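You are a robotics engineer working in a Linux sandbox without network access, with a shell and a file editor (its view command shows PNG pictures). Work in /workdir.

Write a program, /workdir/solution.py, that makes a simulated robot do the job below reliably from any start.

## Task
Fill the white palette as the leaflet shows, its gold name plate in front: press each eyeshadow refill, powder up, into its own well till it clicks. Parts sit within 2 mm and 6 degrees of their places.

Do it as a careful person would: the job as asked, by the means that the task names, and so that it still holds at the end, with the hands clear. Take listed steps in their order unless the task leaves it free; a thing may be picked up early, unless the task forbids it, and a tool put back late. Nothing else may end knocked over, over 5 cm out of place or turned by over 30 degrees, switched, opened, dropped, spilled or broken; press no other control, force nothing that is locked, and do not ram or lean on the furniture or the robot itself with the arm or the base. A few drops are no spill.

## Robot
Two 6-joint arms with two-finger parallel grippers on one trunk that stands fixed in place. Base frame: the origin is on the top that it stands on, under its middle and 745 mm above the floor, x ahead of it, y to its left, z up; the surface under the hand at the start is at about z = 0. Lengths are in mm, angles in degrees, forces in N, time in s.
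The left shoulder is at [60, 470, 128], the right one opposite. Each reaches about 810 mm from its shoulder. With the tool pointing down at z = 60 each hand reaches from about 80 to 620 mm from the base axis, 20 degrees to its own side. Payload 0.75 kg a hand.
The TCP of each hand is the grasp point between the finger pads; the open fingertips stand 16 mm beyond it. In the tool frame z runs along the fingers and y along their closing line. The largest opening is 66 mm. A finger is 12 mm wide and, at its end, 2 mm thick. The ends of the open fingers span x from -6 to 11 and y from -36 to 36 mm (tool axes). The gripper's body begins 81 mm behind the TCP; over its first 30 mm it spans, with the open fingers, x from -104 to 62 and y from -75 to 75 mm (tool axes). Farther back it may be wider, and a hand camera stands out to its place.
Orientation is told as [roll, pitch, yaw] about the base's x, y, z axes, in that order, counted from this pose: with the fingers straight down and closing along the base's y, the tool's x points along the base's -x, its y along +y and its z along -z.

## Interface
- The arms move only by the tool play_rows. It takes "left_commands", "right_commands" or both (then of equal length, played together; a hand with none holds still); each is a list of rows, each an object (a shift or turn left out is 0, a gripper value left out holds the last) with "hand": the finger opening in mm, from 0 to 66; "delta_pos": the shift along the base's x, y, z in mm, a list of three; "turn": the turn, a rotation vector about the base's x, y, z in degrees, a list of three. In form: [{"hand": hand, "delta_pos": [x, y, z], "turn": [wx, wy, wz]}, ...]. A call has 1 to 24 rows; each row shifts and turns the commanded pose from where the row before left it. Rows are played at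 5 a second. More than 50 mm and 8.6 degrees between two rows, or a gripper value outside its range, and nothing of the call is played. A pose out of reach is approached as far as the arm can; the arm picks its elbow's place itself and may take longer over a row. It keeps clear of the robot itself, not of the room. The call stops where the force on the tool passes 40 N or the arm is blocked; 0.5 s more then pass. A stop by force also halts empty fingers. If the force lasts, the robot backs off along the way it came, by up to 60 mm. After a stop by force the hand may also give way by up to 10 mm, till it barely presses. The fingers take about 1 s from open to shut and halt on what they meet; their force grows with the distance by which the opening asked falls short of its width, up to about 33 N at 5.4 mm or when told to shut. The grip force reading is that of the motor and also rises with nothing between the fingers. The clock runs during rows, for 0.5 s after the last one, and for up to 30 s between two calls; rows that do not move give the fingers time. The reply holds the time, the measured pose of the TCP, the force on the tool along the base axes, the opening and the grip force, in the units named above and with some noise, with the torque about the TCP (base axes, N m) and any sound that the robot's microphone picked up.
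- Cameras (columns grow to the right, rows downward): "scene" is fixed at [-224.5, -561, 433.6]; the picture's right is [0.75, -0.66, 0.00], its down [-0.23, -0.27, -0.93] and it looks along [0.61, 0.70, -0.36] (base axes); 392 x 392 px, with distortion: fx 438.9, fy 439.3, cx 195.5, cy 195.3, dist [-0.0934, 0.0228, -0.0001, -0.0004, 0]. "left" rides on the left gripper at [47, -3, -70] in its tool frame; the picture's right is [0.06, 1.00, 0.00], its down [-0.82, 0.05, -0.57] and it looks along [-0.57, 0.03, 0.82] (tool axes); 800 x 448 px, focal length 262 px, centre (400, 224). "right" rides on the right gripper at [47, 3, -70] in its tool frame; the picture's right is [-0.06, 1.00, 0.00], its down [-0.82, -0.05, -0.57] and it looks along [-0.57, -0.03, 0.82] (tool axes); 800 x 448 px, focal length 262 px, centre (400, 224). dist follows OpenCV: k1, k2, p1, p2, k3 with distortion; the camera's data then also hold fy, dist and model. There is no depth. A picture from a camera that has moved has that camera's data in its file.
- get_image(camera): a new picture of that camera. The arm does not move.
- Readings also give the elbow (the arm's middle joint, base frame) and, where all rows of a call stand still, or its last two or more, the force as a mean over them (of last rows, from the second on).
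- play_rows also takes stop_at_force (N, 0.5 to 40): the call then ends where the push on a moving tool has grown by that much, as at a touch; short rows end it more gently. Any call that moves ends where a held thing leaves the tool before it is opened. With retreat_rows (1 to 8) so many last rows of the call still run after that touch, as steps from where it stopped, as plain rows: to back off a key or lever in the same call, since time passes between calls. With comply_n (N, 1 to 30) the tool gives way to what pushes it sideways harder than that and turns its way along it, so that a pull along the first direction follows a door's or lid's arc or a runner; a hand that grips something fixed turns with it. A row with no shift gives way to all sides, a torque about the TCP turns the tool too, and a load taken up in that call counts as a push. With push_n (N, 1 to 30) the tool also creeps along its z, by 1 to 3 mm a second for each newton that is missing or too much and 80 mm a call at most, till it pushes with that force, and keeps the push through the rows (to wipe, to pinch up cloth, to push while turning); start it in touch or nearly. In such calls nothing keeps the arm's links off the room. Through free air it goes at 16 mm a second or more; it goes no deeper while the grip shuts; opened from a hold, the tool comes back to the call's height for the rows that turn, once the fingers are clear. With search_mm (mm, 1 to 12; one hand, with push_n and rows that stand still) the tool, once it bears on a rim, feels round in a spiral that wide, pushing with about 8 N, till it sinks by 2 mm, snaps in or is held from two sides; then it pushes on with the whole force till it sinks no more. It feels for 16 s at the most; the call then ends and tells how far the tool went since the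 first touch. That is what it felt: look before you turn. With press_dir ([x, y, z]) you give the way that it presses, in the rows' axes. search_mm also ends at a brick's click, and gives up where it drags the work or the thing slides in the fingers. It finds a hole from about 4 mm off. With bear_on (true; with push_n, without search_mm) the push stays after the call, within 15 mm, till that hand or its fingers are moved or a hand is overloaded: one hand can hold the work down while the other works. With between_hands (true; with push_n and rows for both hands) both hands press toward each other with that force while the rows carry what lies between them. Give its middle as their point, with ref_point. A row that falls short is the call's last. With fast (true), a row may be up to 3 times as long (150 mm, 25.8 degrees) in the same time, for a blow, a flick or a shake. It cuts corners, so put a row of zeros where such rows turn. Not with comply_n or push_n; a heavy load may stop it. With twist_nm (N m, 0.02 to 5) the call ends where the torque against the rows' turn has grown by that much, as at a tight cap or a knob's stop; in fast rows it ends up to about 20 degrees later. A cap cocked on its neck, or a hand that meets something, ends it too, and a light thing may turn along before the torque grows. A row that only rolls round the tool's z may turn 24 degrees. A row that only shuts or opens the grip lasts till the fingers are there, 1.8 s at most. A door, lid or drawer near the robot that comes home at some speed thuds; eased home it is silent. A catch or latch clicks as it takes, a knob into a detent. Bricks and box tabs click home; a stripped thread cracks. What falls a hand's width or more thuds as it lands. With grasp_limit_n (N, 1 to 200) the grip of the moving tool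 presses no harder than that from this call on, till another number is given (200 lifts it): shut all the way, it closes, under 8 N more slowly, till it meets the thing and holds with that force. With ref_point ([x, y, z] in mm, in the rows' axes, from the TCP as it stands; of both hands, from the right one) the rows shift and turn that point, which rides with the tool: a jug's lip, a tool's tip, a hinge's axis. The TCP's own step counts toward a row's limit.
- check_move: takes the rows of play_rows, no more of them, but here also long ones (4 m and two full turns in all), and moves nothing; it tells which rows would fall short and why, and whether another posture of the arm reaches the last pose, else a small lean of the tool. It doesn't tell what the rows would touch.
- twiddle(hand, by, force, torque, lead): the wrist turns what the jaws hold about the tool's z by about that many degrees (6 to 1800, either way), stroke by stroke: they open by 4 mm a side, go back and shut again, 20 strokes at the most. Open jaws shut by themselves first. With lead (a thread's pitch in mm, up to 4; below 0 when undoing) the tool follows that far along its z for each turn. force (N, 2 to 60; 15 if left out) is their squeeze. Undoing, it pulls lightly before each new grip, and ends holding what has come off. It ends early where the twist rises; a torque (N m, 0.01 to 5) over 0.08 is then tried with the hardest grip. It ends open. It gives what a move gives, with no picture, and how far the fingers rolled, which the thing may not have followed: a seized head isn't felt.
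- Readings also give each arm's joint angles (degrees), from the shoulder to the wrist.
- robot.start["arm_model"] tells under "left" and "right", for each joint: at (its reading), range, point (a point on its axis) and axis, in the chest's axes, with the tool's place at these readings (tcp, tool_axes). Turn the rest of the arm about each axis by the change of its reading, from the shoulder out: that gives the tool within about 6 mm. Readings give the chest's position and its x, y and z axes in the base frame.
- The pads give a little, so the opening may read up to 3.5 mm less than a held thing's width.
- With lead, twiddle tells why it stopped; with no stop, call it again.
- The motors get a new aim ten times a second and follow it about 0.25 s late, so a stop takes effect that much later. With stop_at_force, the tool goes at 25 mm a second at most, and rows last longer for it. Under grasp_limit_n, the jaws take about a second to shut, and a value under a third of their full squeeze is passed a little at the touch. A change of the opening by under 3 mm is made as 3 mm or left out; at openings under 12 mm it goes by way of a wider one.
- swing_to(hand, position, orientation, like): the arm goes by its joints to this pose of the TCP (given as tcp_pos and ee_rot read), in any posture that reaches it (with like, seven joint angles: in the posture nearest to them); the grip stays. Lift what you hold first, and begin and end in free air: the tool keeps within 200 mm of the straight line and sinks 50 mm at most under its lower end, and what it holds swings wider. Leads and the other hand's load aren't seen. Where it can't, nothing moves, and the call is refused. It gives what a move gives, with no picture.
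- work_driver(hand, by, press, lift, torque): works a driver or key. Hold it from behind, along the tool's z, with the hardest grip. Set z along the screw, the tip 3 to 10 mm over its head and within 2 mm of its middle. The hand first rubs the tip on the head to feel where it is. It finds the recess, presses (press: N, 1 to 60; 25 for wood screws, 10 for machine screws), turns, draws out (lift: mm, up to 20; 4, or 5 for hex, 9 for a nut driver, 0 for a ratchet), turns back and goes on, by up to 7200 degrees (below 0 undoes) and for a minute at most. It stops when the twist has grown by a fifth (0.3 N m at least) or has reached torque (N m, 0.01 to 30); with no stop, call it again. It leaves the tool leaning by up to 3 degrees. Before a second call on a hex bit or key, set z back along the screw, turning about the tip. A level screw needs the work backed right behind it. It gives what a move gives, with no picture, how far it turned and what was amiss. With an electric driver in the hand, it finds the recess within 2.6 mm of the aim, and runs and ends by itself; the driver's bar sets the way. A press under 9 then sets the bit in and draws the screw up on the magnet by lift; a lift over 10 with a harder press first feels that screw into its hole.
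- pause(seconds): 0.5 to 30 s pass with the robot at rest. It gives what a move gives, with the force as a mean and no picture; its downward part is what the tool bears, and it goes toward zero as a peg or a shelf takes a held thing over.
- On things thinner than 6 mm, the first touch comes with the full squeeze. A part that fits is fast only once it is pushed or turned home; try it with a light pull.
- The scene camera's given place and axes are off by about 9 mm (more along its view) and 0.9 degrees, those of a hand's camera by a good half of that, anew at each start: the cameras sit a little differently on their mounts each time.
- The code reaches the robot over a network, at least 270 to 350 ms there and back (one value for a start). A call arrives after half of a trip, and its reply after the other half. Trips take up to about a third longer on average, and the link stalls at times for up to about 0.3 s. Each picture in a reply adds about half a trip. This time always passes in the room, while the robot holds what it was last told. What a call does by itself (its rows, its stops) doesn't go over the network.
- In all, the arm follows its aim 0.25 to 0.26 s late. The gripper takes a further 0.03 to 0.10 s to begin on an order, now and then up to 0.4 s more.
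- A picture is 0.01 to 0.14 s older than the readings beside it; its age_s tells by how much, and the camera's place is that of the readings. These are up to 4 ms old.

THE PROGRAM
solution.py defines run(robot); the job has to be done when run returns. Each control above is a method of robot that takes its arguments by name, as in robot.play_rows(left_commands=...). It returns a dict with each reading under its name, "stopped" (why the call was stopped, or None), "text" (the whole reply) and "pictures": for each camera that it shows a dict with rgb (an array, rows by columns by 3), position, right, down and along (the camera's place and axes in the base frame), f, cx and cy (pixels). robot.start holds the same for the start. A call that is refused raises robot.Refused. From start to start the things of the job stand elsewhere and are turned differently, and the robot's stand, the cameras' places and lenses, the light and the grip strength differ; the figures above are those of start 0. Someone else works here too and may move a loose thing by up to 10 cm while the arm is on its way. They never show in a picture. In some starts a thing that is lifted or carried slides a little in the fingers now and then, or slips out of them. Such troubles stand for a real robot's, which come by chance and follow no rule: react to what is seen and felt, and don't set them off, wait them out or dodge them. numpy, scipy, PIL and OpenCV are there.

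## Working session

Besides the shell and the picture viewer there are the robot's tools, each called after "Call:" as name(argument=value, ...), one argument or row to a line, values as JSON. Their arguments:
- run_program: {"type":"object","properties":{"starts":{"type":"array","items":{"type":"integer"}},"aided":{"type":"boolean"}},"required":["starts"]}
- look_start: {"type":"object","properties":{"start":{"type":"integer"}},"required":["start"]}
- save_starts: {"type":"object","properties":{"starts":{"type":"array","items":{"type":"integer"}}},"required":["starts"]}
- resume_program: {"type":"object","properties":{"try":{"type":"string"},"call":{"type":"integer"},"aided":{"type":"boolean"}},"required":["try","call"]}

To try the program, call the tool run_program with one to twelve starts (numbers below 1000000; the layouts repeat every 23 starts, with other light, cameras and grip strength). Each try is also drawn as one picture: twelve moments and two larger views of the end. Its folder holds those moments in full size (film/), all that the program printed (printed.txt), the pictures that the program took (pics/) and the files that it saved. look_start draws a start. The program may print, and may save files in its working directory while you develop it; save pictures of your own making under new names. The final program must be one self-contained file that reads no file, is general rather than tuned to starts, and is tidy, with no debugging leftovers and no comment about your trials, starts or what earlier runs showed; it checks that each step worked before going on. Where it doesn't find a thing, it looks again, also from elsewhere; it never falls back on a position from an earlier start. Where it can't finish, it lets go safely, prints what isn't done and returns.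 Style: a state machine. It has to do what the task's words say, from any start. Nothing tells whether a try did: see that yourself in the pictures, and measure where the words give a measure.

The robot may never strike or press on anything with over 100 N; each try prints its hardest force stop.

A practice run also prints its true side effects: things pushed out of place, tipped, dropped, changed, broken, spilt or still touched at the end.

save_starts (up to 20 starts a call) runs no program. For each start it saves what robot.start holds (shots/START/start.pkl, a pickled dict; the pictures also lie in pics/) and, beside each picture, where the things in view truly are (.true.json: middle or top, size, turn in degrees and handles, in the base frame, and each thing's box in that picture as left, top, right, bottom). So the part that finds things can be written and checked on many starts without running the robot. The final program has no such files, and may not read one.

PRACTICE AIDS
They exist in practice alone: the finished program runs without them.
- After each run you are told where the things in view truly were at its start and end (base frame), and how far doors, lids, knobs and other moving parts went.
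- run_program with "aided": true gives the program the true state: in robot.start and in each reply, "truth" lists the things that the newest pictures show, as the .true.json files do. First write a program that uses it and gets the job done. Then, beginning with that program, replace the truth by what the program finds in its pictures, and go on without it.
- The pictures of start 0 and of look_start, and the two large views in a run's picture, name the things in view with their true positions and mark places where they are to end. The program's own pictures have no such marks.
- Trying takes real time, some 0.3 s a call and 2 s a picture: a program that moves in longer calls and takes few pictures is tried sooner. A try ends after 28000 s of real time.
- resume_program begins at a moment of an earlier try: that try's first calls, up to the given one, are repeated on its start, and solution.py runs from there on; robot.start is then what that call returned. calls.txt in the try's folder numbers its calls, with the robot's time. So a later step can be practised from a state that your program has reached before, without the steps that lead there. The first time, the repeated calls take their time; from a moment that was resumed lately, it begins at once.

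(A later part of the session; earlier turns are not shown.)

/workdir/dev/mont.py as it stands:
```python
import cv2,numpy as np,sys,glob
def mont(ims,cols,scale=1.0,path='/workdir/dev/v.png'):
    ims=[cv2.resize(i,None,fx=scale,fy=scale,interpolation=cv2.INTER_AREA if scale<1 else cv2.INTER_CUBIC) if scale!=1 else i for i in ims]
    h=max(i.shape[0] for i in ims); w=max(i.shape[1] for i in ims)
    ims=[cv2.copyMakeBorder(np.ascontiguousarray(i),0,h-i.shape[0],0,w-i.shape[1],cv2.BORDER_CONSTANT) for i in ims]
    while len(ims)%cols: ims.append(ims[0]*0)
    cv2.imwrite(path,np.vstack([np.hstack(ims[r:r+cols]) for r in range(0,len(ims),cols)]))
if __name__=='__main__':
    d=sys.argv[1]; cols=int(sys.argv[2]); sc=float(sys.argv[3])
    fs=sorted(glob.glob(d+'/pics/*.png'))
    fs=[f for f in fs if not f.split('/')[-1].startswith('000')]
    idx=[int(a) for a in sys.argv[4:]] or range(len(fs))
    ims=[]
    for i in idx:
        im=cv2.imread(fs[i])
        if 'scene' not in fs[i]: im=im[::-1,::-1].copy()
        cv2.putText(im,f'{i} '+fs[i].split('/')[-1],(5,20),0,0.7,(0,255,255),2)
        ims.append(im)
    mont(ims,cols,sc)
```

View /workdir/dev/v.png

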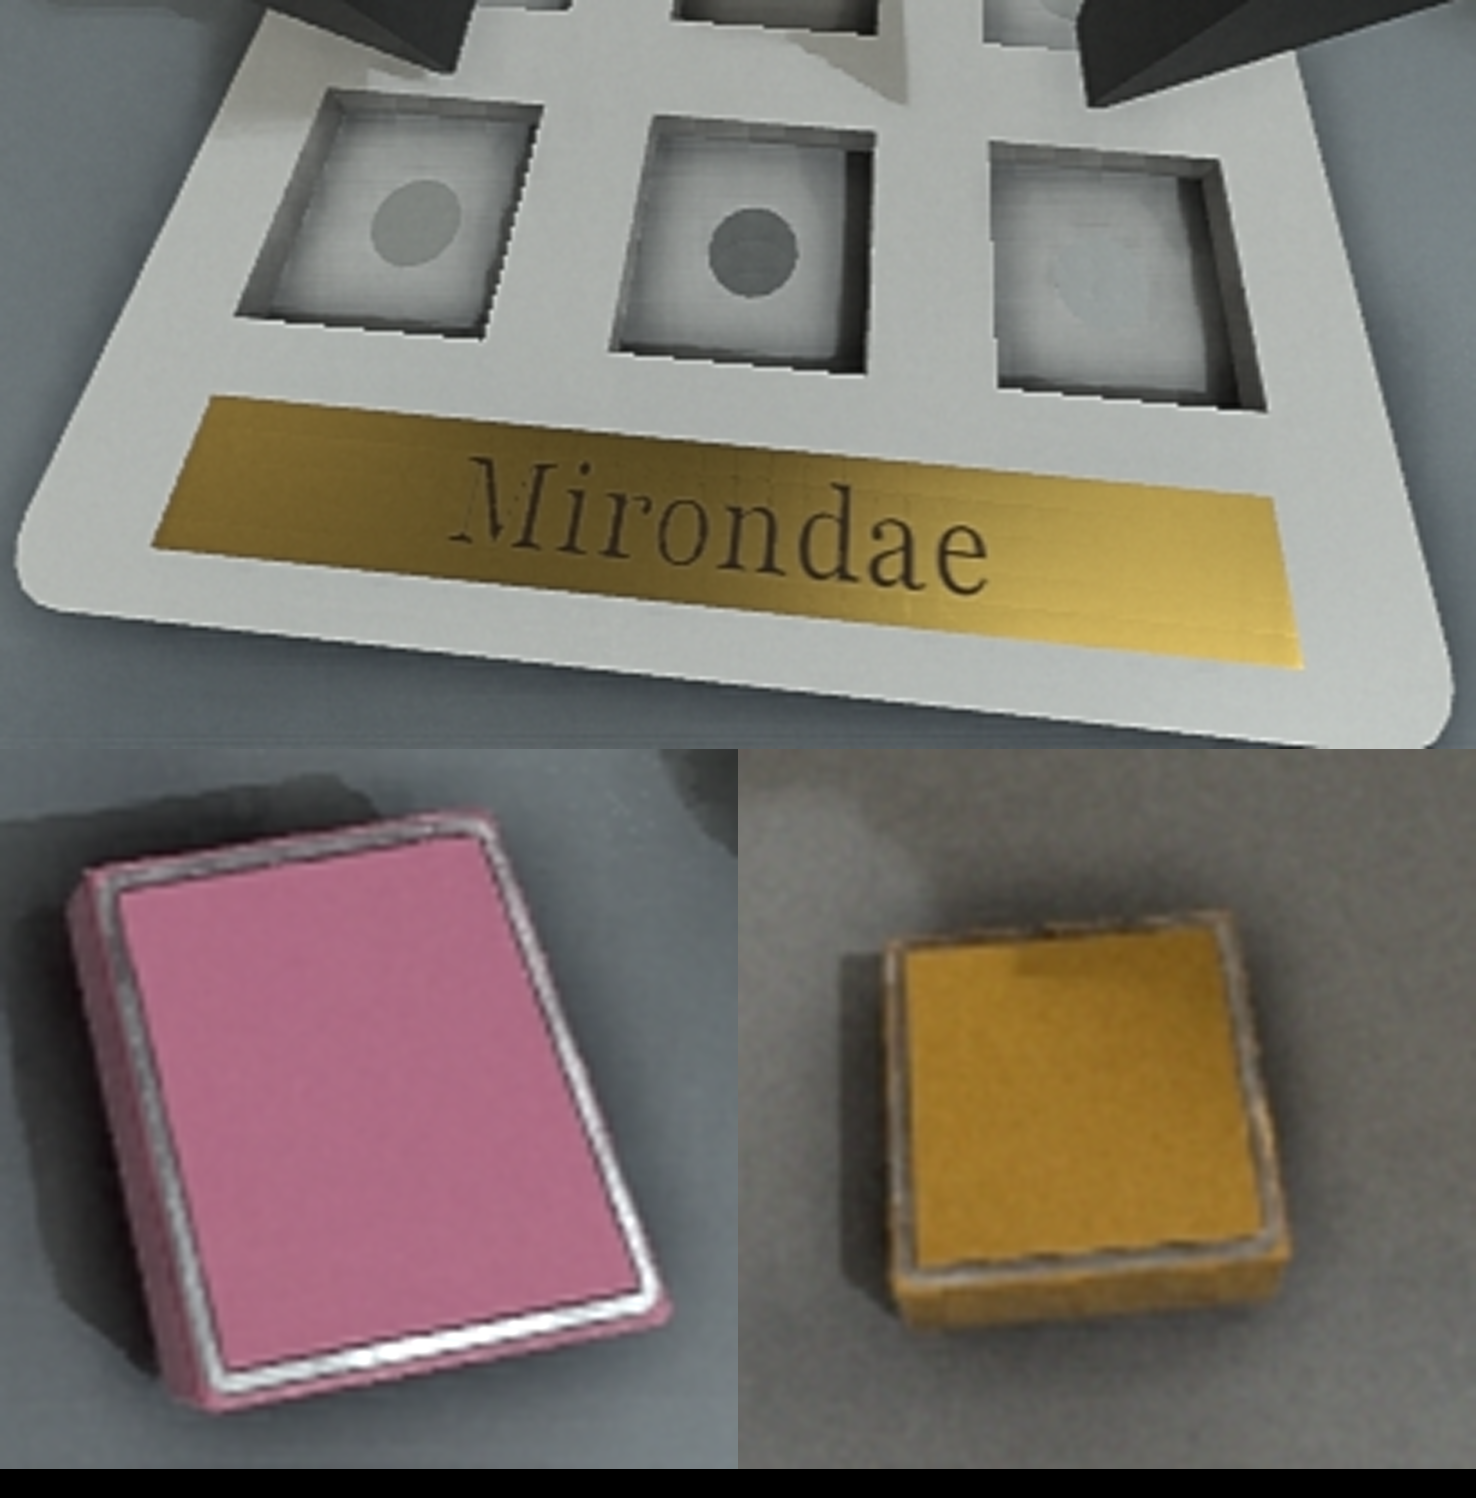

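```bash
cd /workdir; cat > dev/dims.py <<'EOF'
import numpy as np, cv2, json
from scipy.optimize import least_squares
from scipy.spatial.transform import Rotation as Rot
from scipy.ndimage import map_coordinates
def Z(p): # zoom coords -> raw pixel
    p=(np.array(p,float)+0.5)/3.6-0.5+[180,240]
    return np.array([799,447])-p
j=json.load(open('runs/005_start7/pics/041_left.json')); print(j)
f=j['f']
wells=[[(330,88),(545,104),(484,340),(236,316)],[(654,114),(877,131),(866,377),(608,351)],[(989,140),(1220,158),(1267,413),(999,388)]]
plate=[(211,395),(1272,497),(1303,668),(151,547)]
def back(x,px):
    R=Rot.from_rotvec(x[:3]).as_matrix(); c=x[3:6]
    d=np.c_[(px-[399.5,223.5])/f,np.ones(len(px))]@R.T
    return (c+d*(-c[2]/d[:,2:]))[:,:2]
def res(x):
    pitch,s,v,pw,p0,p1=x[6:]
    r=[]
    for i,w in enumerate(wells):
        m=np.array([(i-1)*pitch,v])+np.array([[-1,1],[1,1],[1,-1],[-1,-1]])*s/2
        r+=list((back(x,Z(w))-m).ravel())
    r+=list((back(x,Z(plate))-[[-pw,p1],[pw,p1],[pw,p0],[-pw,p0]]).ravel())
    r+=list(back(x,Z([(266,10),(20,535)]))[:,0]+75)
    r+=list(back(x,Z([(1296,53),(1452,680)]))[:,0]-75)
    r+=list(back(x,Z([(60,610),(1380,745)]))[:,1]+83)
    return r
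B=np.array([[0,-1,0],[1,0,0],[0,0,1.]])
R0=B@np.array([j['right'],j['down'],j['along']]).T
c0=B@(np.array(j['position'])-[297,10,25])
x=least_squares(res,np.r_[Rot.from_matrix(R0).as_rotvec(),c0,44,31,-35,60,-76,-60]); print(x.x.round(2),np.std(x.fun),c0)
x=x.x
print('rot err',np.degrees(Rot.from_matrix(B.T@Rot.from_rotvec(x[:3]).as_matrix()@R0.T@B).as_rotvec()))
im=cv2.imread('runs/005_start7/pics/041_left.png')
g=np.stack(np.meshgrid(np.arange(-90,90,0.2),np.arange(100,-100,-0.2)),-1)
P=np.concatenate([g,g[...,:1]*0],-1)
q=(P-x[3:6])@Rot.from_rotvec(x[:3]).as_matrix()
uv=(q[...,:2]/q[...,2:]*f+[399.5,223.5]).astype(np.float32)
o=cv2.remap(im,uv[...,0],uv[...,1],cv2.INTER_CUBIC)
for k in range(-80,90,10):
    cv2.putText(o,str(k),(0,int((100-k)*5)),0,0.4,(0,255,255),1); cv2.line(o,(30,(100-k)*5),(900,(100-k)*5),(0,255,255),1) if k%20==0 else 0
cv2.imwrite('dev/v.png',o)
EOF
python3 dev/dims.py
```

```text
{'position': [226.4, 9.2, 141.2], 'right': [-0.0611, 0.9981, 0.0095], 'down': [0.8196, 0.0448, 0.5712], 'along': [0.5697, 0.0426, -0.8207], 'f': 261.8, 'cx': 400.0, 'cy': 224.0, 'age_s': 0.05}
[  0.13  -2.97  -0.94   7.99 -76.04 119.96  45.93  30.76 -38.3   60.35
 -77.23 -62.28] 0.12283757965215832 [  0.8 -70.6 116.2]
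rot err [-0.67245852 -0.13330713  1.35286041]
```

View /workdir/dev/v.png

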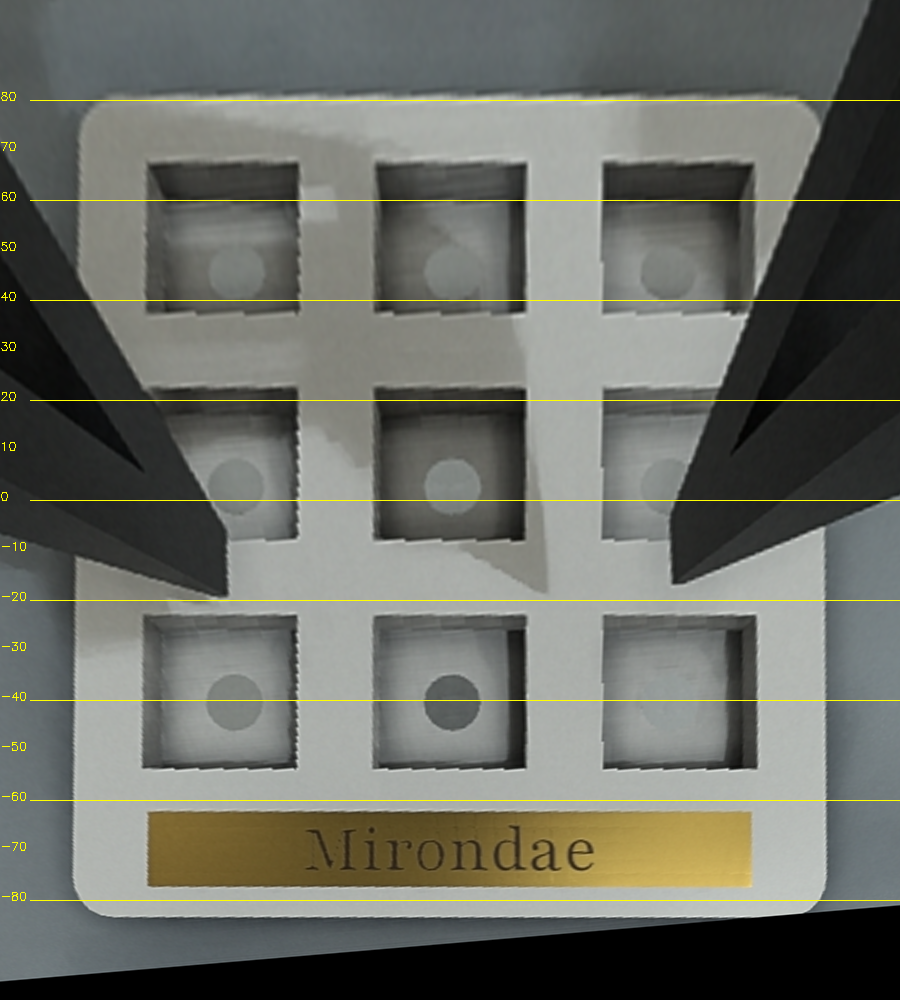

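```bash
cd /workdir; cat > dev/kin.py <<'EOF'
import numpy as np
from scipy.spatial.transform import Rotation as Rot
DOWN=np.diag([-1.,1,-1])
J=[0,1,3,4,5,6]
def rot_of(rpy): return Rot.from_euler('xyz',rpy,degrees=True).as_matrix()@DOWN
class Kin:
    def __init__(s,start,hand):
        m=start['arm_model'][hand]; c=np.array(start['chest position'])
        s.at=np.array(m['at'])[J]; s.pt=np.array(m['point'])[J]+c; s.ax=np.array(m['axis'])[J]; s.ax/=np.linalg.norm(s.ax,axis=1)[:,None]
        s.tcp=np.array(m['tcp'])+c; s.R=Rot.from_matrix(np.array(m['tool_axes']).T).as_matrix()
    def fk(s,q,jac=False):
        R=np.eye(3); t=np.zeros(3); A=[];P=[]
        for i in range(6):
            a=R@s.ax[i]; p=R@s.pt[i]+t; A.append(a);P.append(p)
            Ri=Rot.from_rotvec(a*np.radians(q[i]-s.at[i])).as_matrix()
            R=Ri@R; t=Ri@(t-p)+p
        p=R@s.tcp+t
        if jac:
            A=np.array(A);P=np.array(P)
            return p,R@s.R,np.vstack([np.cross(A,p-P).T*np.pi/180,A.T])
        return p,R@s.R
    def ik(s,p,R,q):
        q=np.array(q,float)
        for _ in range(20):
            p0,R0,Jm=s.fk(q,True)
            e=np.r_[p-p0,np.degrees(Rot.from_matrix(R@R0.T).as_rotvec())]
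            q+=np.linalg.solve(Jm,e)
            if abs(e).max()<1e-5: break
        return q
EOF
cat > dev/an1.py <<'EOF'
import pickle,sys,numpy as np
from kin import *
np.set_printoptions(precision=2,suppress=True,linewidth=170)
log=pickle.load(open('../runs/005_start7/log.pkl','rb'))
s=log[0][2]
K={h:Kin(s,h) for h in ('left','right')}
cmd={h:np.array(s[h+'_tcp_pos']) for h in K}
prev={h:np.array(s[h+'_joint angles'])[J] for h in K}
for k,a,r in log[1:]:
    if k!='mv': continue
    h=a[0]; cmd[h]=cmd[h]+a[1]
    q=np.array(r[h+'_joint angles'])[J]
    p,R=K[h].fk(q)
    qc=K[h].ik(cmd[h],rot_of(s[h+'_ee_rot']),q)
    qr=K[h].ik(np.array(r[h+'_tcp_pos']),rot_of(r[h+'_ee_rot']),q)
    print(h[0],'fkerr',p-r[h+'_tcp_pos'],'dq',(q-prev[h]).round(1),'lag',qr-qc)
    prev[h]=q
EOF
cd dev; python3 an1.py
```

```text
l fkerr [ 0.28 -0.2   0.12] dq [-10.8 -13.   16.8   0.   -3.  -10.9] lag [ 0.15  1.3  -1.    0.21  0.57  0.17]
r fkerr [ 0.02 -0.18  0.39] dq [ 19.9  20.1 -17.3  -0.2  -3.   19.8] lag [ 0.36 -1.02  1.8  -0.38 -0.91  0.2 ]
r fkerr [ 0.06 -0.12 -0.44] dq [  0.    0.   12.5   0.  -11.6   0.1] lag [ 0.34  0.15  0.6  -0.32 -0.13  0.35]
r fkerr [-0.12 -0.23  0.15] dq [-1.9  1.2  3.3  0.  -5.7 -1.8] lag [ 0.52 -1.1   0.58 -0.32 -0.04  0.56]
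r fkerr [-0.39  0.07 -0.18] dq [-3.2  3.5  0.   0.  -3.2 -3.3] lag [ 0.26 -1.29  1.23 -0.33 -0.2   0.32]
r fkerr [0.43 0.17 0.31] dq [ 3.6 -0.6  5.4  0.  -2.7  3.7] lag [-0.03  1.58  0.56 -0.35 -0.13 -0.06]
r fkerr [0.2  0.02 0.08] dq [-1.3 -7.6 12.7  0.  -5.2 -1.3] lag [ 0.3   1.28  0.66 -0.32 -0.12  0.39]
r fkerr [ 0.46 -0.15  0.48] dq [ -3.9  19.7 -38.5   0.   16.9  -3.9] lag [ 0.29 -1.8   3.16 -0.31 -1.4   0.29]
r fkerr [-0.03  0.54  0.41] dq [ -3.4 -13.8  28.9   0.  -13.2  -3.4] lag [ 0.28  1.08  1.59 -0.28 -0.76  0.34]
r fkerr [ 0.07 -0.13  0.07] dq [ -0.1 -26.6  33.6   0.   -7.6  -0.1] lag [ 0.28  0.7   0.06 -0.26  0.48  0.27]
r fkerr [ 0.02 -0.18 -0.03] dq [ 0.   1.1  4.1  0.  -7.2  0. ] lag [ 0.27 -1.61  0.37 -0.26  0.42  0.3 ]
r fkerr [0.01 0.03 0.31] dq [  0.   -5.5 -17.3   0.   24.9   0. ] lag [ 0.27  0.77  0.84 -0.29 -0.27  0.29]
r fkerr [-0.09 -0.02 -0.38] dq [ -9.7 -15.6  16.    0.   -1.2  -9.8] lag [ 0.22  0.58 -0.59 -0.1   0.45  0.12]
l fkerr [-0.18 -0.24  0.44] dq [ 30.1  30.4 -30.    0.   -1.6  30.1] lag [ 0.04 -0.92  1.46 -0.25 -0.74  0.01]
l fkerr [ 0.25 -0.12  0.52] dq [  0.    0.   11.    0.  -11.1   0.1] lag [ 0.07 -0.71  0.65 -0.18 -0.32  0.08]
l fkerr [ 0.5 -0.1 -0.1] dq [-1.9  2.5  3.1  0.  -5.9 -1.9] lag [ 0.34 -1.07  0.69 -0.14 -0.33  0.36]
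l fkerr [ 0.51 -0.23  0.74] dq [-2.9  3.9 -0.1  0.  -3.2 -2.9] lag [ 0.38 -1.23  1.92 -0.09 -0.73  0.4 ]
l fkerr [-0.03 -0.01  0.15] dq [ 3.8 -0.9  5.1  0.  -2.4  3.8] lag [ 0.11  1.14  1.2  -0.25 -0.62  0.26]
l fkerr [ 0.   -0.08  0.08] dq [  1.4   5.8 -13.5   0.    5.8   1.4] lag [-0.02 -1.18  2.02 -0.25 -1.04  0.02]
l fkerr [ 0.16 -0.06  0.18] dq [-10.2  -5.2  12.3   0.   -5.3 -10.2] lag [ 0.12  1.17  1.   -0.1  -0.61  0.13]
l fkerr [ 0.08 -0.36 -0.27] dq [  3.4  12.9 -26.2   0.   11.6   3.4] lag [-0.1  -1.43  2.7  -0.14 -1.44 -0.1 ]
l fkerr [-0.05 -0.36  0.53] dq [ -4.3 -41.2  61.8   0.  -19.6  -4.4] lag [ 0.23  0.28  0.72 -0.07 -0.11  0.25]
l fkerr [ 0.52 -0.03 -0.1 ] dq [-0.3  1.4  4.2  0.  -7.4 -0.2] lag [ 0.05 -1.96  1.08 -0.11 -0.11  0.11]
l fkerr [0.34 0.19 0.17] dq [ -3.  -11.5 -11.6   0.   25.3  -3. ] lag [0.16 0.38 0.83 0.02 0.01 0.15]
```

```bash
cd /workdir; cat > dev/trk.py <<'EOF'
import numpy as np, cv2
from scipy.spatial.transform import Rotation as Rot
from scipy.ndimage import gaussian_filter1d
def pose(R=np.eye(3),t=(0,0,0)):
    T=np.eye(4);T[:3,:3]=R;T[:3,3]=t;return T
def yawR(a): return Rot.from_euler('z',a,degrees=True).as_matrix()
inv=np.linalg.inv
def app(T,P): return P@T[:3,:3].T+T[:3,3]
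class View:
    def __init__(s,p):
        s.rgb=p['rgb']; s.f=p['f']; s.c=np.array([p['cx'],p['cy']])-0.5
        s.T=pose(Rot.from_matrix(np.array([p['right'],p['down'],p['along']]).T).as_matrix(),p['position'])
        s.img=s.rgb.astype(np.float32)
    def px(s,Q): return Q[...,:2]/np.maximum(Q[...,2:],1)*s.f+s.c
    def sample(s,img,uv): return cv2.remap(img,uv[...,0].astype(np.float32),uv[...,1].astype(np.float32),cv2.INTER_LINEAR,borderMode=cv2.BORDER_REPLICATE)
def rect(cx,cy,hx,hy,z,step,trim,sign=1):
    P=[];N=[]
    for n,h,l in (((1,0),hx,hy),((-1,0),hx,hy),((0,1),hy,hx),((0,-1),hy,hx)):
        n=np.array(n); t=np.array([-n[1],n[0]])
        for a in np.linspace(-(l-trim),l-trim,int(2*(l-trim)/step)+1):
            P.append([*(np.array([cx,cy])+n*h+t*a),z]);N.append([*(n*sign),0])
    return np.array(P,float),np.array(N,float)
def pal_model(g):
    pitch,s,v0,pw,ph,pv,hx,hy=g
    parts=[rect(0,0,hx,hy,0,4,12),rect(0,pv,pw,ph,0.1,3,2,-1)]
    for j in (1,0,-1):
        for i in (-1,0,1): parts.append(rect(i*pitch,v0+j*pitch,s/2,s/2,0,2.5,2.5,-1))
    return np.vstack([p[0] for p in parts]),np.vstack([p[1] for p in parts]),np.concatenate([[k]*len(p[0]) for k,p in enumerate(parts)])
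G0=np.array([46,30.8,8,60,7.5,-69.5,75,83])
def measure(v,T,P,N,L,chan):
    Q=app(T,P); uv=v.px(Q); Tg=np.cross(N,[0,0,1.])
    t=v.px(app(T,P+0.1*Tg))-uv; t/=np.linalg.norm(t,axis=1)[:,None]
    n=np.c_[t[:,1],-t[:,0]]; n*=np.sign(np.sum(n*(v.px(app(T,P+0.1*N))-uv),1))[:,None]
    s=np.arange(-L-3,L+3.01,0.5)
    prof=np.mean([v.sample(chan,uv[:,None]+n[:,None]*s[:,None]+t[:,None]*k) for k in (-2,-1,0,1,2)],0)
    g=-gaussian_filter1d(prof,1.4,axis=1,order=1)*2
    sc=g*np.exp(-0.5*(s/L)**2); sc[:,:6]=0; sc[:,-6:]=0
    pk=(g>=np.roll(g,1,1))&(g>np.roll(g,-1,1))
    k=np.clip(np.argmax(sc*pk,1),1,len(s)-2); i=np.arange(len(P))
    a,b,c=g[i,k-1],g[i,k],g[i,k+1]
    off=s[k]+0.25*(a-c)/np.minimum(a-2*b+c,-1e-6)
    lo=prof[i,np.minimum(k+5,len(s)-1)]; hi=prof[i,np.maximum(k-5,0)]
    ok=(Q[:,2]>20)&(uv>4).all(1)&(uv<[795,443]).all(1)&(b>2.5)&pk[i,k]&(abs(off)<=L)
    return uv+n*off[:,None],n,ok,b
def solve(v,T,P,m,n,w,sc,it=5):
    for _ in range(it):
        Q=app(T,P); r=np.sum((v.px(Q)-m)*n,1)
        d=np.c_[n,-np.sum(n*Q[:,:2],1)/Q[:,2]]*v.f/Q[:,2:]
        d=d@T[:3,:3]; Jm=np.c_[d,np.cross(P,d)]
        W=w/(1+(r/sc)**2)**2
        H=Jm.T@(Jm*W[:,None])+np.diag([1e-3]*3+[10]*3)
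        x=-np.linalg.solve(H,Jm.T@(W*r))
        T=T@pose(Rot.from_rotvec(x[3:]).as_matrix(),x[:3])
    return T,r,H
def fingers(v):
    g=cv2.GaussianBlur(v.img.max(2),(0,0),1.5)
    m=(g<0.5*np.percentile(g,75)).astype(np.uint8)
    m=cv2.morphologyEx(m,cv2.MORPH_OPEN,np.ones((9,9)))
    k,lab=cv2.connectedComponents(m)
    keep=np.unique(lab[-1]);keep=keep[keep>0]
    return cv2.dilate(np.isin(lab,keep).astype(np.uint8),np.ones((9,9)))
def fit_pal(v,T,Ls=(14,10,6,3,2),g=G0):
    P,N,K=pal_model(g); chan=v.img.min(2); fm=fingers(v)
    for L in Ls:
        m,n,ok,b=measure(v,T,P,N,L,chan)
        ok&=v.sample(fm,m[None])[0]==0
        T,r,H=solve(v,T,P[ok],m[ok],n[ok],np.ones(ok.sum()),max(0.7,L/2.5))
    return T,ok,m,n,r,H
def coarse(v,T,yaws=(0,),R=25):
    P,N,K=pal_model(G0); chan=cv2.GaussianBlur(v.img.min(2),(0,0),2.0); fm=fingers(v)
    gx=cv2.Sobel(chan,-1,1,0)*(1-fm);gy=cv2.Sobel(chan,-1,0,1)*(1-fm); mag=np.hypot(gx,gy)+30; gx/=mag;gy/=mag
    best=(-1e9,None)
    P=P[::3];N=N[::3]
    for a in yaws:
      for dz in (-8,0,8):
        d=np.stack(np.meshgrid(np.arange(-R,R+1,2.),np.arange(-R,R+1,2.),[dz]),-1).reshape(-1,3)
        Pa=P@yawR(a).T;Na=N@yawR(a).T
        uv=v.px(app(T,Pa[None]+d[:,None])); n=v.px(app(T,Pa+Na))-v.px(app(T,Pa)); n/=np.linalg.norm(n,axis=1)[:,None]
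        sc=-(v.sample(gx,uv)*n[:,0]+v.sample(gy,uv)*n[:,1]).sum(1)
        k=sc.argmax()
        if sc[k]>best[0]: best=(sc[k],T@pose(yawR(a),d[k]))
    return best[1]
EOF
cat > dev/an2.py <<'EOF'
import pickle,sys,numpy as np
from trk import *
from mont import mont
from scipy.optimize import least_squares
np.set_printoptions(precision=2,suppress=True,linewidth=170)
log=pickle.load(open('../runs/005_start7/log.pkl','rb'))
TP=pose(yawR(-90),[297,10,25]); ims=[]; D=[]
for k,a,r in log[1:]:
    if k!='pic': continue
    if not D: print(r.keys())
    v=View(r['pictures'][a])
    if abs(v.T[1,3])>100: continue
    T=coarse(v,inv(v.T)@TP,(-4,0,4))
    T,ok,m,n,res,H=fit_pal(v,T)
    C=TP@inv(T)
    print(a,v.T[:3,3],'pos err',C[:3,3]-v.T[:3,3],'rot err',np.degrees(Rot.from_matrix(C[:3,:3]@v.T[:3,:3].T).as_rotvec()),ok.sum(),(abs(res)<0.7).sum(),np.median(abs(res)).round(2))
    D.append((v,T,ok,m,n))
def res(x):
    P,N,K=pal_model(G0)
    g=np.r_[x[:6],75,x[6]]
    # linear model update
    out=[]
    P2=P.copy()
    for k in range(11):
        sel=K==k
        if k==0: c=np.zeros(2);c0=c;h=g[6:8];h0=G0[6:8]
        elif k==1: c=np.array([0,g[5]]);c0=np.array([0,G0[5]]);h=g[3:5];h0=G0[3:5]
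        else:
            i=(k-2)%3-1;j=1-(k-2)//3; c=np.array([i*g[0],g[2]+j*g[0]]);c0=np.array([i*46,8+j*46]);h=g[1]/2;h0=G0[1]/2
        P2[sel,:2]=(P[sel,:2]-c0)/h0*h+c
    for i,(v,T,ok,m,n) in enumerate(D):
        y=x[7+6*i:13+6*i]; T2=T@pose(Rot.from_rotvec(y[3:]/100).as_matrix(),y[:3])
        out.append(np.sum((v.px(app(T2,P2[ok]))-m[ok])*n[ok],1))
    return np.concatenate(out)
x=least_squares(res,np.r_[G0[:6],83,np.zeros(6*len(D))],loss='cauchy',f_scale=0.3); print(x.x[:7],np.median(abs(x.fun)))
EOF
cd dev; python3 an2.py
```

```text
dict_keys(['stopped', 'text', 'taken', 'truth', 'pictures'])
right [179.4  11.4 269.6] pos err [2.09 1.6  3.18] rot err [ 1.71  1.12 -0.2 ] 617 617 0.15
right [180.   13.4 205.3] pos err [1.92 1.47 3.13] rot err [ 1.78  1.14 -0.48] 594 594 0.13
right [197.9  12.5 176.6] pos err [2.2  1.76 3.1 ] rot err [ 1.76  1.08 -0.6 ] 572 572 0.14
right [228.7   9.4 145.1] pos err [2.07 1.88 3.28] rot err [ 1.78  0.99 -0.71] 500 469 0.12
right [193.   10.5 123.3] pos err [2.08 1.88 3.25] rot err [ 1.71  1.07 -0.82] 503 491 0.13
right [190.  -28.  126.5] pos err [1.99 2.03 2.99] rot err [ 1.69  0.96 -0.95] 447 444 0.12
right [258.8  40.  141. ] pos err [2.71 1.52 3.3 ] rot err [ 1.86  1.   -0.49] 358 350 0.09
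right [258.8 -29.  123. ] pos err [2.25 1.75 3.19] rot err [ 1.79  0.84 -0.85] 323 315 0.11
left [181.4  10.  269.7] pos err [-6.42 -7.16  3.64] rot err [-0.77 -0.78  1.54] 618 617 0.11
left [181.7   8.6 212.4] pos err [-6.67 -7.23  3.46] rot err [-0.76 -0.75  1.47] 596 595 0.1
left [199.3   8.  174.8] pos err [-6.71 -7.59  3.71] rot err [-0.67 -0.77  1.44] 570 568 0.11
left [226.4   9.2 141.2] pos err [-6.68 -7.44  3.15] rot err [-0.64 -0.87  1.38] 534 532 0.1
left [190.8   8.6 124.2] pos err [-6.51 -7.69  3.3 ] rot err [-0.65 -0.82  1.38] 504 502 0.11
left [191.6 -28.9 140.1] pos err [-6.77 -7.32  3.61] rot err [-0.79 -0.76  1.43] 490 475 0.1
left [260.7  38.6 125.1] pos err [-6.31 -7.53  3.11] rot err [-0.56 -0.97  1.37] 362 362 0.09
left [261.8 -29.2 139.8] pos err [-6.64 -7.45  3.07] rot err [-0.63 -0.89  1.46] 400 387 0.09
[ 45.94  30.73   7.91  59.98   7.49 -69.45  83.01] 0.09190546573725578
```

```bash
cd /workdir; cat dev/kin.py > solution.py; cat >> solution.py <<'EOF'
import pickle
def run(robot):
    s = robot.start
    log=[('start',None,{k:v for k,v in s.items()})]
    h='right'; K=Kin(s,h)
    st={'q':K.ik(np.array(s[h+'_tcp_pos']),rot_of(s[h+'_ee_rot']),np.array(s[h+'_joint angles'])[J])}
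    def toq(q,n=None,still=0,tag=''):
        p0,R0=K.fk(st['q']); p1,R1=K.fk(q)
        d=p1-p0; w=np.degrees(Rot.from_matrix(R1@R0.T).as_rotvec())
        n = n or max(1,int(np.ceil(max(np.linalg.norm(d)/25, np.linalg.norm(w)/6))))
        r=robot.play_rows(**{h+'_commands':[{'delta_pos':list(d/n),'turn':list(w/n)}]*n+[{}]*still})
        st['q']=np.array(q); log.append(('q',(tag,st['q'].copy()),r)); return r
    def pause(t,tag='pause'):
        r=robot.pause(seconds=t); log.append(('q',(tag,st['q'].copy()),r))
    def pic():
        log.append(('pic',h,robot.get_image(camera=h)))
    robot.play_rows(left_commands=[{'delta_pos':[0,30,0]}]*4)
    toq(K.ik([270,10,150],DOWN,st['q']))
    toq(K.ik([270,10,80],DOWN,st['q']))
    for t in (0.5,0.5,1,2,4): pause(t)
    for j,step,n in ((0,0.06,10),(1,0.3,12),(2,0.25,10),(4,0.25,8),(3,0.25,6),(5,0.25,6)):
        e=np.zeros(6);e[j]=step
        for sg,m in ((-1,n),(1,2*n),(-1,n)):
            for k in range(m): toq(st['q']+sg*e,tag=f'j{j}')
            pause(2)
            if j in (0,1,2): pic()
    toq(K.ik([270,10,200],DOWN,st['q']))
    pickle.dump(log,open('log.pkl','wb'))
EOF
```

```text
(no output)
```

Call:
run_program(
  starts=[7],
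)

```text
start 7: the program ran to its end; ended at 292 s after 244 calls; force stops 0; side effects: none; picture: runs/006_start7/film.png
truly, at the start (base frame, mm): white refill palette middle [297.0, 10.0, 17.0], turned -90.0 degrees; cream eyeshadow refill middle [365.0, -215.0, 16.0], turned -90.0 degrees; pink eyeshadow refill middle [245.0, 165.0, 16.0], turned -90.0 degrees; gold eyeshadow refill middle [245.0, -145.0, 16.0], turned -90.0 degrees; orange eyeshadow refill middle [365.0, 235.0, 16.0], turned -90.0 degrees; red eyeshadow refill middle [365.0, 165.0, 16.0], turned -90.0 degrees; purple eyeshadow refill middle [245.0, -215.0, 16.0], turned -90.0 degrees; teal eyeshadow refill middle [259.0, 217.0, 16.0], turned -81.0 degrees; brown eyeshadow refill middle [365.0, -145.0, 16.0], turned -90.0 degrees; black eyeshadow refill middle [305.0, 200.0, 16.0], turned -90.0 degrees; grey work board middle [325.0, 10.0, 5.0], turned -90.0 degrees; palette leaflet middle [592.0, 10.0, 133.0], turned -90.0 degrees
truly, at the end (base frame, mm): white refill palette middle [297.0, 10.0, 17.0], turned -90.0 degrees; cream eyeshadow refill middle [365.0, -215.0, 16.0], turned -90.0 degrees; pink eyeshadow refill middle [245.0, 165.0, 16.0], turned -90.0 degrees; gold eyeshadow refill middle [245.0, -145.0, 16.0], turned -90.0 degrees; orange eyeshadow refill middle [365.0, 235.0, 16.0], turned -90.0 degrees; red eyeshadow refill middle [365.0, 165.0, 16.0], turned -90.0 degrees; purple eyeshadow refill middle [245.0, -215.0, 16.0], turned -90.0 degrees; teal eyeshadow refill middle [259.0, 217.0, 16.0], turned -81.0 degrees; brown eyeshadow refill middle [365.0, -145.0, 16.0], turned -90.0 degrees; black eyeshadow refill middle [305.0, 200.0,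 16.0], turned -90.0 degrees; grey work board middle [325.0, 10.0, 5.0], turned -90.0 degrees; palette leaflet middle [592.0, 10.0, 133.0], turned -90.0 degrees
```

```bash
cd /workdir/dev; python3 -c "import matplotlib; print(matplotlib.__version__)"; cat > an3.py <<'EOF'
import pickle,sys,numpy as np
from kin import *
from trk import *
np.set_printoptions(precision=2,suppress=True,linewidth=170)
log=pickle.load(open('../runs/006_start7/log.pkl','rb'))
s=log[0][2];h='right';K=Kin(s,h)
TP=pose(yawR(-90),[297,10,25])
rows={}
for k,a,r in log[1:]:
    if k=='pic':
        v=View(r['pictures'][a]);T=coarse(v,inv(v.T)@TP,(-4,0,4));T=fit_pal(v,T)[0];C=TP@inv(T)
        tip=np.array([0,-10,100,1])
        print('pic tip err',(C@tip-v.T@tip)[:3],'rot err',np.degrees(Rot.from_matrix(C[:3,:3]@v.T[:3,:3].T).as_rotvec()))
        continue
    q=np.array(r[h+'_joint angles'])[J]
    qr=K.ik(np.array(r[h+'_tcp_pos']),rot_of(r[h+'_ee_rot']),q)
    Jm=K.fk(q,True)[2]
    tau=Jm[:3].T@np.array(r[h+'_wrist_force'])*180/np.pi/1000+Jm[3:].T@np.array(r[h+'_torque'])
    if a[0] in('','pause'): print(a[0],r['t'],r[h+'_tcp_pos'],'lag',qr-a[1],'tau',tau)
    else: rows.setdefault(a[0],[]).append((a[1],qr,tau))
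for t,L in rows.items():
    j=int(t[1]); c=np.array([l[0][j] for l in L]);q=np.array([l[1][j] for l in L]);tau=np.array([l[2][j] for l in L])
    print(t); print(' cmd',c-c[0]);print(' q  ',q-c[0]);print(' lag',q-c); print(' fit',np.polyfit(q-c,tau,1),np.std(np.polyval(np.polyfit(q-c,tau,1),q-c)-tau))
EOF
python3 an3.py
```

```text
 4.1 [268.2, 4.6, 150.6] lag [ 0.05 -1.71  2.86 -0.27 -1.27 -0.16] tau [ 0.2   1.92  4.9   0.04  3.84 -0.03]
 5.6 [268.7, 7.7, 87.8] lag [ 0.13 -1.64  1.39 -0.27 -0.63  0.08] tau [-0.03 -1.92 -1.51  0.03 -0.25  0.02]
pause 6.9 [268.5, 7.2, 86.6] lag [ 0.15 -1.65  1.63 -0.31 -0.77 -0.  ] tau [ 0.45 -2.45 -1.69  0.18 -0.13 -0.01]
pause 8.2 [268.3, 7.1, 86.1] lag [ 0.13 -1.63  1.7  -0.22 -0.82 -0.04] tau [-0.4  -1.71 -1.01 -0.15  0.11 -0.04]
pause 10.0 [268.1, 6.9, 85.4] lag [ 0.15 -1.59  1.76 -0.26 -0.83 -0.  ] tau [-0.42 -1.74 -1.04 -0.14  0.08 -0.02]
pause 12.8 [268.0, 6.8, 84.7] lag [ 0.17 -1.52  1.77 -0.3  -0.82  0.03] tau [-0.45 -1.19 -0.27 -0.14  0.44 -0.  ]
pause 17.6 [267.4, 6.6, 83.4] lag [ 0.21 -1.46  1.92 -0.25 -0.89  0.05] tau [ 0.13 -1.23 -0.15  0.08  0.56 -0.  ]
pause 30.8 [273.1, 4.3, 81.8] lag [ 0.16 -1.2   1.77 -0.33 -0.82  0.32] tau [-0.22 -0.24  1.61 -0.05  1.58 -0.04]
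pic tip err [0.64 3.78 2.23] rot err [ 1.85  1.   -0.67]
pause 54.9 [264.3, 8.0, 78.8] lag [-0.04 -0.96  1.94 -0.19 -1.05 -0.01] tau [-0.52  1.48  2.93 -0.22  1.71  0.05]
pic tip err [0.35 3.81 2.31] rot err [ 1.77  1.01 -0.72]
pause 68.5 [266.9, 6.9, 78.8] lag [ 0.31 -0.85  1.73 -0.36 -0.82  0.28] tau [0.18 0.05 1.67 0.16 1.37 0.03]
pic tip err [0.59 3.85 2.24] rot err [ 1.8   0.99 -0.7 ]
pause 84.2 [269.1, 8.4, 94.5] lag [ 0.19  1.39  1.09 -0.44 -0.38  0.15] tau [-0.07  1.77 -0.38  0.02 -1.25 -0.02]
pic tip err [0.76 3.79 2.55] rot err [ 1.8   0.99 -0.65]
pause 112.3 [266.5, 2.8, 50.5] lag [ 0.13 -1.53  2.11 -0.25 -1.12  0.06] tau [-0.08 -0.08  1.9  -0.05  1.8  -0.01]
pic tip err [0.53 3.87 2.11] rot err [ 1.78  1.   -0.77]
pause 127.9 [267.9, 4.6, 62.7] lag [ 0.09  0.85  1.88 -0.32 -1.01  0.05] tau [-0.01  0.2  -3.77  0.04 -3.24 -0.01]
pic tip err [0.47 4.04 2.15] rot err [ 1.77  0.98 -0.74]
pause 141.7 [271.7, 14.4, 78.8] lag [ 0.16  0.4   2.02 -0.37 -0.85  0.12] tau [-0.03  0.84 -0.46  0.07 -0.7  -0.  ]
pic tip err [0.73 3.81 2.42] rot err [ 1.76  1.01 -0.68]
pause 165.9 [263.6, -3.3, 60.3] lag [ 0.18 -0.08  1.54 -0.3  -1.03  0.12] tau [-0.1  -0.04 -0.96 -0.03 -0.93 -0.04]
pic tip err [0.5  3.94 2.04] rot err [ 1.82  0.99 -0.76]
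pause 179.6 [268.2, 5.1, 72.4] lag [ 0.07 -0.17  1.79 -0.28 -0.75 -0.08] tau [ 0.02  0.09 -0.46  0.1  -0.3   0.02]
pic tip err [0.53 4.11 2.44] rot err [ 1.78  0.99 -0.72]
pause 191.3 [270.6, 12.1, 73.9] lag [ 0.12 -0.2   1.55 -0.24 -0.55 -0.04] tau [-0.8   0.23  0.34 -0.25  0.3  -0.01]
pause 211.0 [265.6, 0.5, 73.4] lag [ 0.07 -0.32  1.88 -0.11 -1.31 -0.03] tau [ 0.39 -0.69 -1.83  0.18 -1.21 -0.01]
pause 222.6 [268.7, 6.1, 76.0] lag [ 0.1  -0.29  1.3  -0.38 -0.41 -0.03] tau [-0.16  0.05  0.69  0.01  0.58 -0.04]
pause 231.7 [272.6, 4.9, 75.6] lag [ 0.04 -0.35  1.48  0.11 -0.75  0.01] tau [0.12 0.33 0.42 0.16 0.07 0.05]
pause 247.3 [264.0, 7.2, 72.5] lag [ 0.06 -0.43  2.23 -0.38 -1.32  0.03] tau [ 0.28  0.66  0.06  0.08 -0.38  0.01]
pause 256.3 [267.5, 5.7, 75.0] lag [ 0.02 -0.53  1.92  0.12 -0.9  -0.01] tau [ 0.15  1.6   2.61  0.1   1.35 -0.  ]
pause 265.2 [268.5, 6.1, 76.6] lag [ 0.09 -0.49  1.53 -0.31 -0.63  0.45] tau [ 0.02  0.7   1.05 -0.    0.59  0.03]
pause 280.5 [268.6, 6.7, 75.1] lag [ 0.1  -0.53  1.89 -0.27 -1.25 -0.05] tau [ 0.04 -1.04 -2.13  0.03 -1.21 -0.  ]
pause 289.6 [268.2, 5.5, 74.0] lag [ 0.13 -0.55  2.15 -0.39 -1.21  0.41] tau [-0.09  0.88  1.64 -0.05  0.88  0.  ]
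 291.4 [268.9, 7.3, 200.9] lag [ 0.12 -1.71  2.89 -0.35 -1.65  0.24] tau [-0.47  2.21  4.94 -0.14  4.2   0.  ]
j0
 cmd [ 0.   -0.06 -0.12 -0.18 -0.24 -0.3  -0.36 -0.42 -0.48 -0.54 -0.48 -0.42 -0.36 -0.3  -0.24 -0.18 -0.12 -0.06  0.    0.06  0.12  0.18  0.24  0.3   0.36  0.42  0.48  0.54
  0.6   0.66  0.6   0.54  0.48  0.42  0.36  0.3   0.24  0.18  0.12  0.06]
 q   [ 0.27  0.27  0.21  0.1   0.04 -0.13 -0.2  -0.26 -0.36 -0.4  -0.38 -0.36 -0.36 -0.33 -0.32 -0.26 -0.13 -0.16 -0.14 -0.12 -0.07 -0.03  0.13  0.15  0.26  0.29  0.3   0.36
  0.42  0.58  0.62  0.63  0.63  0.63  0.59  0.58  0.58  0.57  0.56  0.4 ]
 lag [ 0.27  0.33  0.33  0.28  0.28  0.17  0.16  0.16  0.12  0.14  0.1   0.06  0.   -0.03 -0.08 -0.08 -0.01 -0.1  -0.14 -0.18 -0.19 -0.21 -0.11 -0.15 -0.1  -0.13 -0.18 -0.18
 -0.18 -0.08  0.02  0.09  0.15  0.21  0.23  0.28  0.34  0.39  0.44  0.34]
 fit [ 0.56 -0.09] 0.2865630426772678
j1
 cmd [ 0.  -0.3 -0.6 -0.9 -1.2 -1.5 -1.8 -2.1 -2.4 -2.7 -3.  -3.3 -3.  -2.7 -2.4 -2.1 -1.8 -1.5 -1.2 -0.9 -0.6 -0.3  0.   0.3  0.6  0.9  1.2  1.5  1.8  2.1  2.4  2.7  3.
  3.3  3.6  3.9  3.6  3.3  3.   2.7  2.4  2.1  1.8  1.5  1.2  0.9  0.6  0.3]
 q   [-0.53 -0.55 -0.53 -0.56 -0.54 -0.58 -0.57 -0.85 -0.99 -1.39 -1.46 -1.81 -2.   -2.   -2.03 -2.03 -2.05 -2.08 -2.08 -2.06 -2.05 -1.91 -1.36 -1.29 -0.78 -0.77 -0.29 -0.15
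  0.35  0.43  0.93  1.09  1.56  1.65  2.09  2.37  2.41  2.4   2.46  2.37  2.41  2.38  2.39  2.38  2.29  2.21  1.75  1.33]
 lag [-0.53 -0.25  0.07  0.34  0.66  0.92  1.23  1.25  1.41  1.31  1.54  1.49  1.    0.7   0.37  0.07 -0.25 -0.58 -0.88 -1.16 -1.45 -1.61 -1.36 -1.59 -1.38 -1.67 -1.49 -1.65
 -1.45 -1.67 -1.47 -1.61 -1.44 -1.65 -1.51 -1.53 -1.19 -0.9  -0.54 -0.33  0.01  0.28  0.59  0.88  1.09  1.31  1.15  1.03]
 fit [0.68 0.53] 1.1233387109377826
j2
 cmd [ 0.   -0.25 -0.5  -0.75 -1.   -1.25 -1.5  -1.75 -2.   -2.25 -2.   -1.75 -1.5  -1.25 -1.   -0.75 -0.5  -0.25  0.    0.25  0.5   0.75  1.    1.25  1.5   1.75  2.    2.25
  2.5   2.75  2.5   2.25  2.    1.75  1.5   1.25  1.    0.75  0.5   0.25]
 q   [ 2.09  2.03  1.41  1.28  1.06  0.75  0.8   0.27  0.26 -0.2  -0.14  0.1   0.52  0.65  1.11  1.1   1.23  1.52  2.05  2.1   2.21  2.3   2.37  2.79  2.76  3.22  3.4   3.59
  4.01  4.23  4.17  3.99  3.93  4.    3.97  3.17  3.06  3.08  2.25  2.13]
 lag [2.09 2.28 1.91 2.03 2.06 2.   2.3  2.02 2.26 2.05 1.86 1.85 2.02 1.9  2.11 1.85 1.73 1.77 2.05 1.85 1.71 1.55 1.37 1.54 1.26 1.47 1.4  1.34 1.51 1.48 1.67 1.74 1.93
 2.25 2.47 1.92 2.06 2.33 1.75 1.88]
 fit [ 4.51 -8.87] 2.5317868052627928
j4
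 cmd [ 0.   -0.25 -0.5  -0.75 -1.   -1.25 -1.5  -1.75 -1.5  -1.25 -1.   -0.75 -0.5  -0.25  0.    0.25  0.5   0.75  1.    1.25  1.5   1.75  2.    2.25  2.    1.75  1.5   1.25
  1.    0.75  0.5   0.25]
 q   [-0.77 -0.95 -1.04 -1.05 -1.76 -1.92 -1.95 -2.33 -2.63 -2.55 -2.63 -1.89 -1.67 -1.58 -1.58 -0.76 -0.77 -0.47 -0.37  0.27  0.42  0.4   0.83  0.8   0.91  1.02  0.86  0.47
  0.28  0.25 -0.21 -0.21]
 lag [-0.77 -0.7  -0.54 -0.3  -0.76 -0.67 -0.45 -0.58 -1.13 -1.3  -1.63 -1.14 -1.17 -1.33 -1.58 -1.01 -1.27 -1.22 -1.37 -0.98 -1.08 -1.35 -1.17 -1.45 -1.09 -0.73 -0.64 -0.78
 -0.72 -0.5  -0.71 -0.46]
 fit [2.17 2.  ] 1.0732018463903097
j3
 cmd [ 0.   -0.25 -0.5  -0.75 -1.   -1.25 -1.   -0.75 -0.5  -0.25  0.    0.25  0.5   0.75  1.    1.25  1.5   1.75  1.5   1.25  1.    0.75  0.5   0.25]
 q   [-0.13 -0.13 -0.74 -0.78 -1.14 -1.14 -1.14 -1.14 -0.88 -0.88 -0.27 -0.01 -0.01  0.36  0.41  0.73  0.96  1.28  1.37  1.37  0.87  0.77  0.37  0.33]
 lag [-0.13  0.12 -0.24 -0.03 -0.14  0.11 -0.14 -0.39 -0.38 -0.63 -0.27 -0.26 -0.51 -0.39 -0.59 -0.52 -0.54 -0.47 -0.13  0.12 -0.13  0.02 -0.13  0.08]
 fit [0.42 0.09] 0.10622774371488101
j5
 cmd [ 0.   -0.25 -0.5  -0.75 -1.   -1.25 -1.   -0.75 -0.5  -0.25  0.    0.25  0.5   0.75  1.    1.25  1.5   1.75  1.5   1.25  1.    0.75  0.5   0.25]
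 q   [ 0.23  0.12  0.12 -0.24 -0.49 -0.78 -0.79 -0.79 -0.48 -0.48 -0.18  0.25  0.52  0.62  1.03  1.    1.29  1.75  1.76  1.46  1.46  1.16  0.96  0.62]
 lag [ 0.23  0.37  0.62  0.51  0.51  0.47  0.21 -0.04  0.02 -0.23 -0.18 -0.    0.02 -0.13  0.03 -0.25 -0.21 -0.    0.26  0.21  0.46  0.41  0.46  0.37]
 fit [ 0.06 -0.01] 0.018389675114596576Traceback (most recent call last):
  File "<string>", line 1, in <module>
    import matplotlib; print(matplotlib.__version__)
    ^^^^^^^^^^^^^^^^^
ModuleNotFoundError: No module named 'matplotlib'
```

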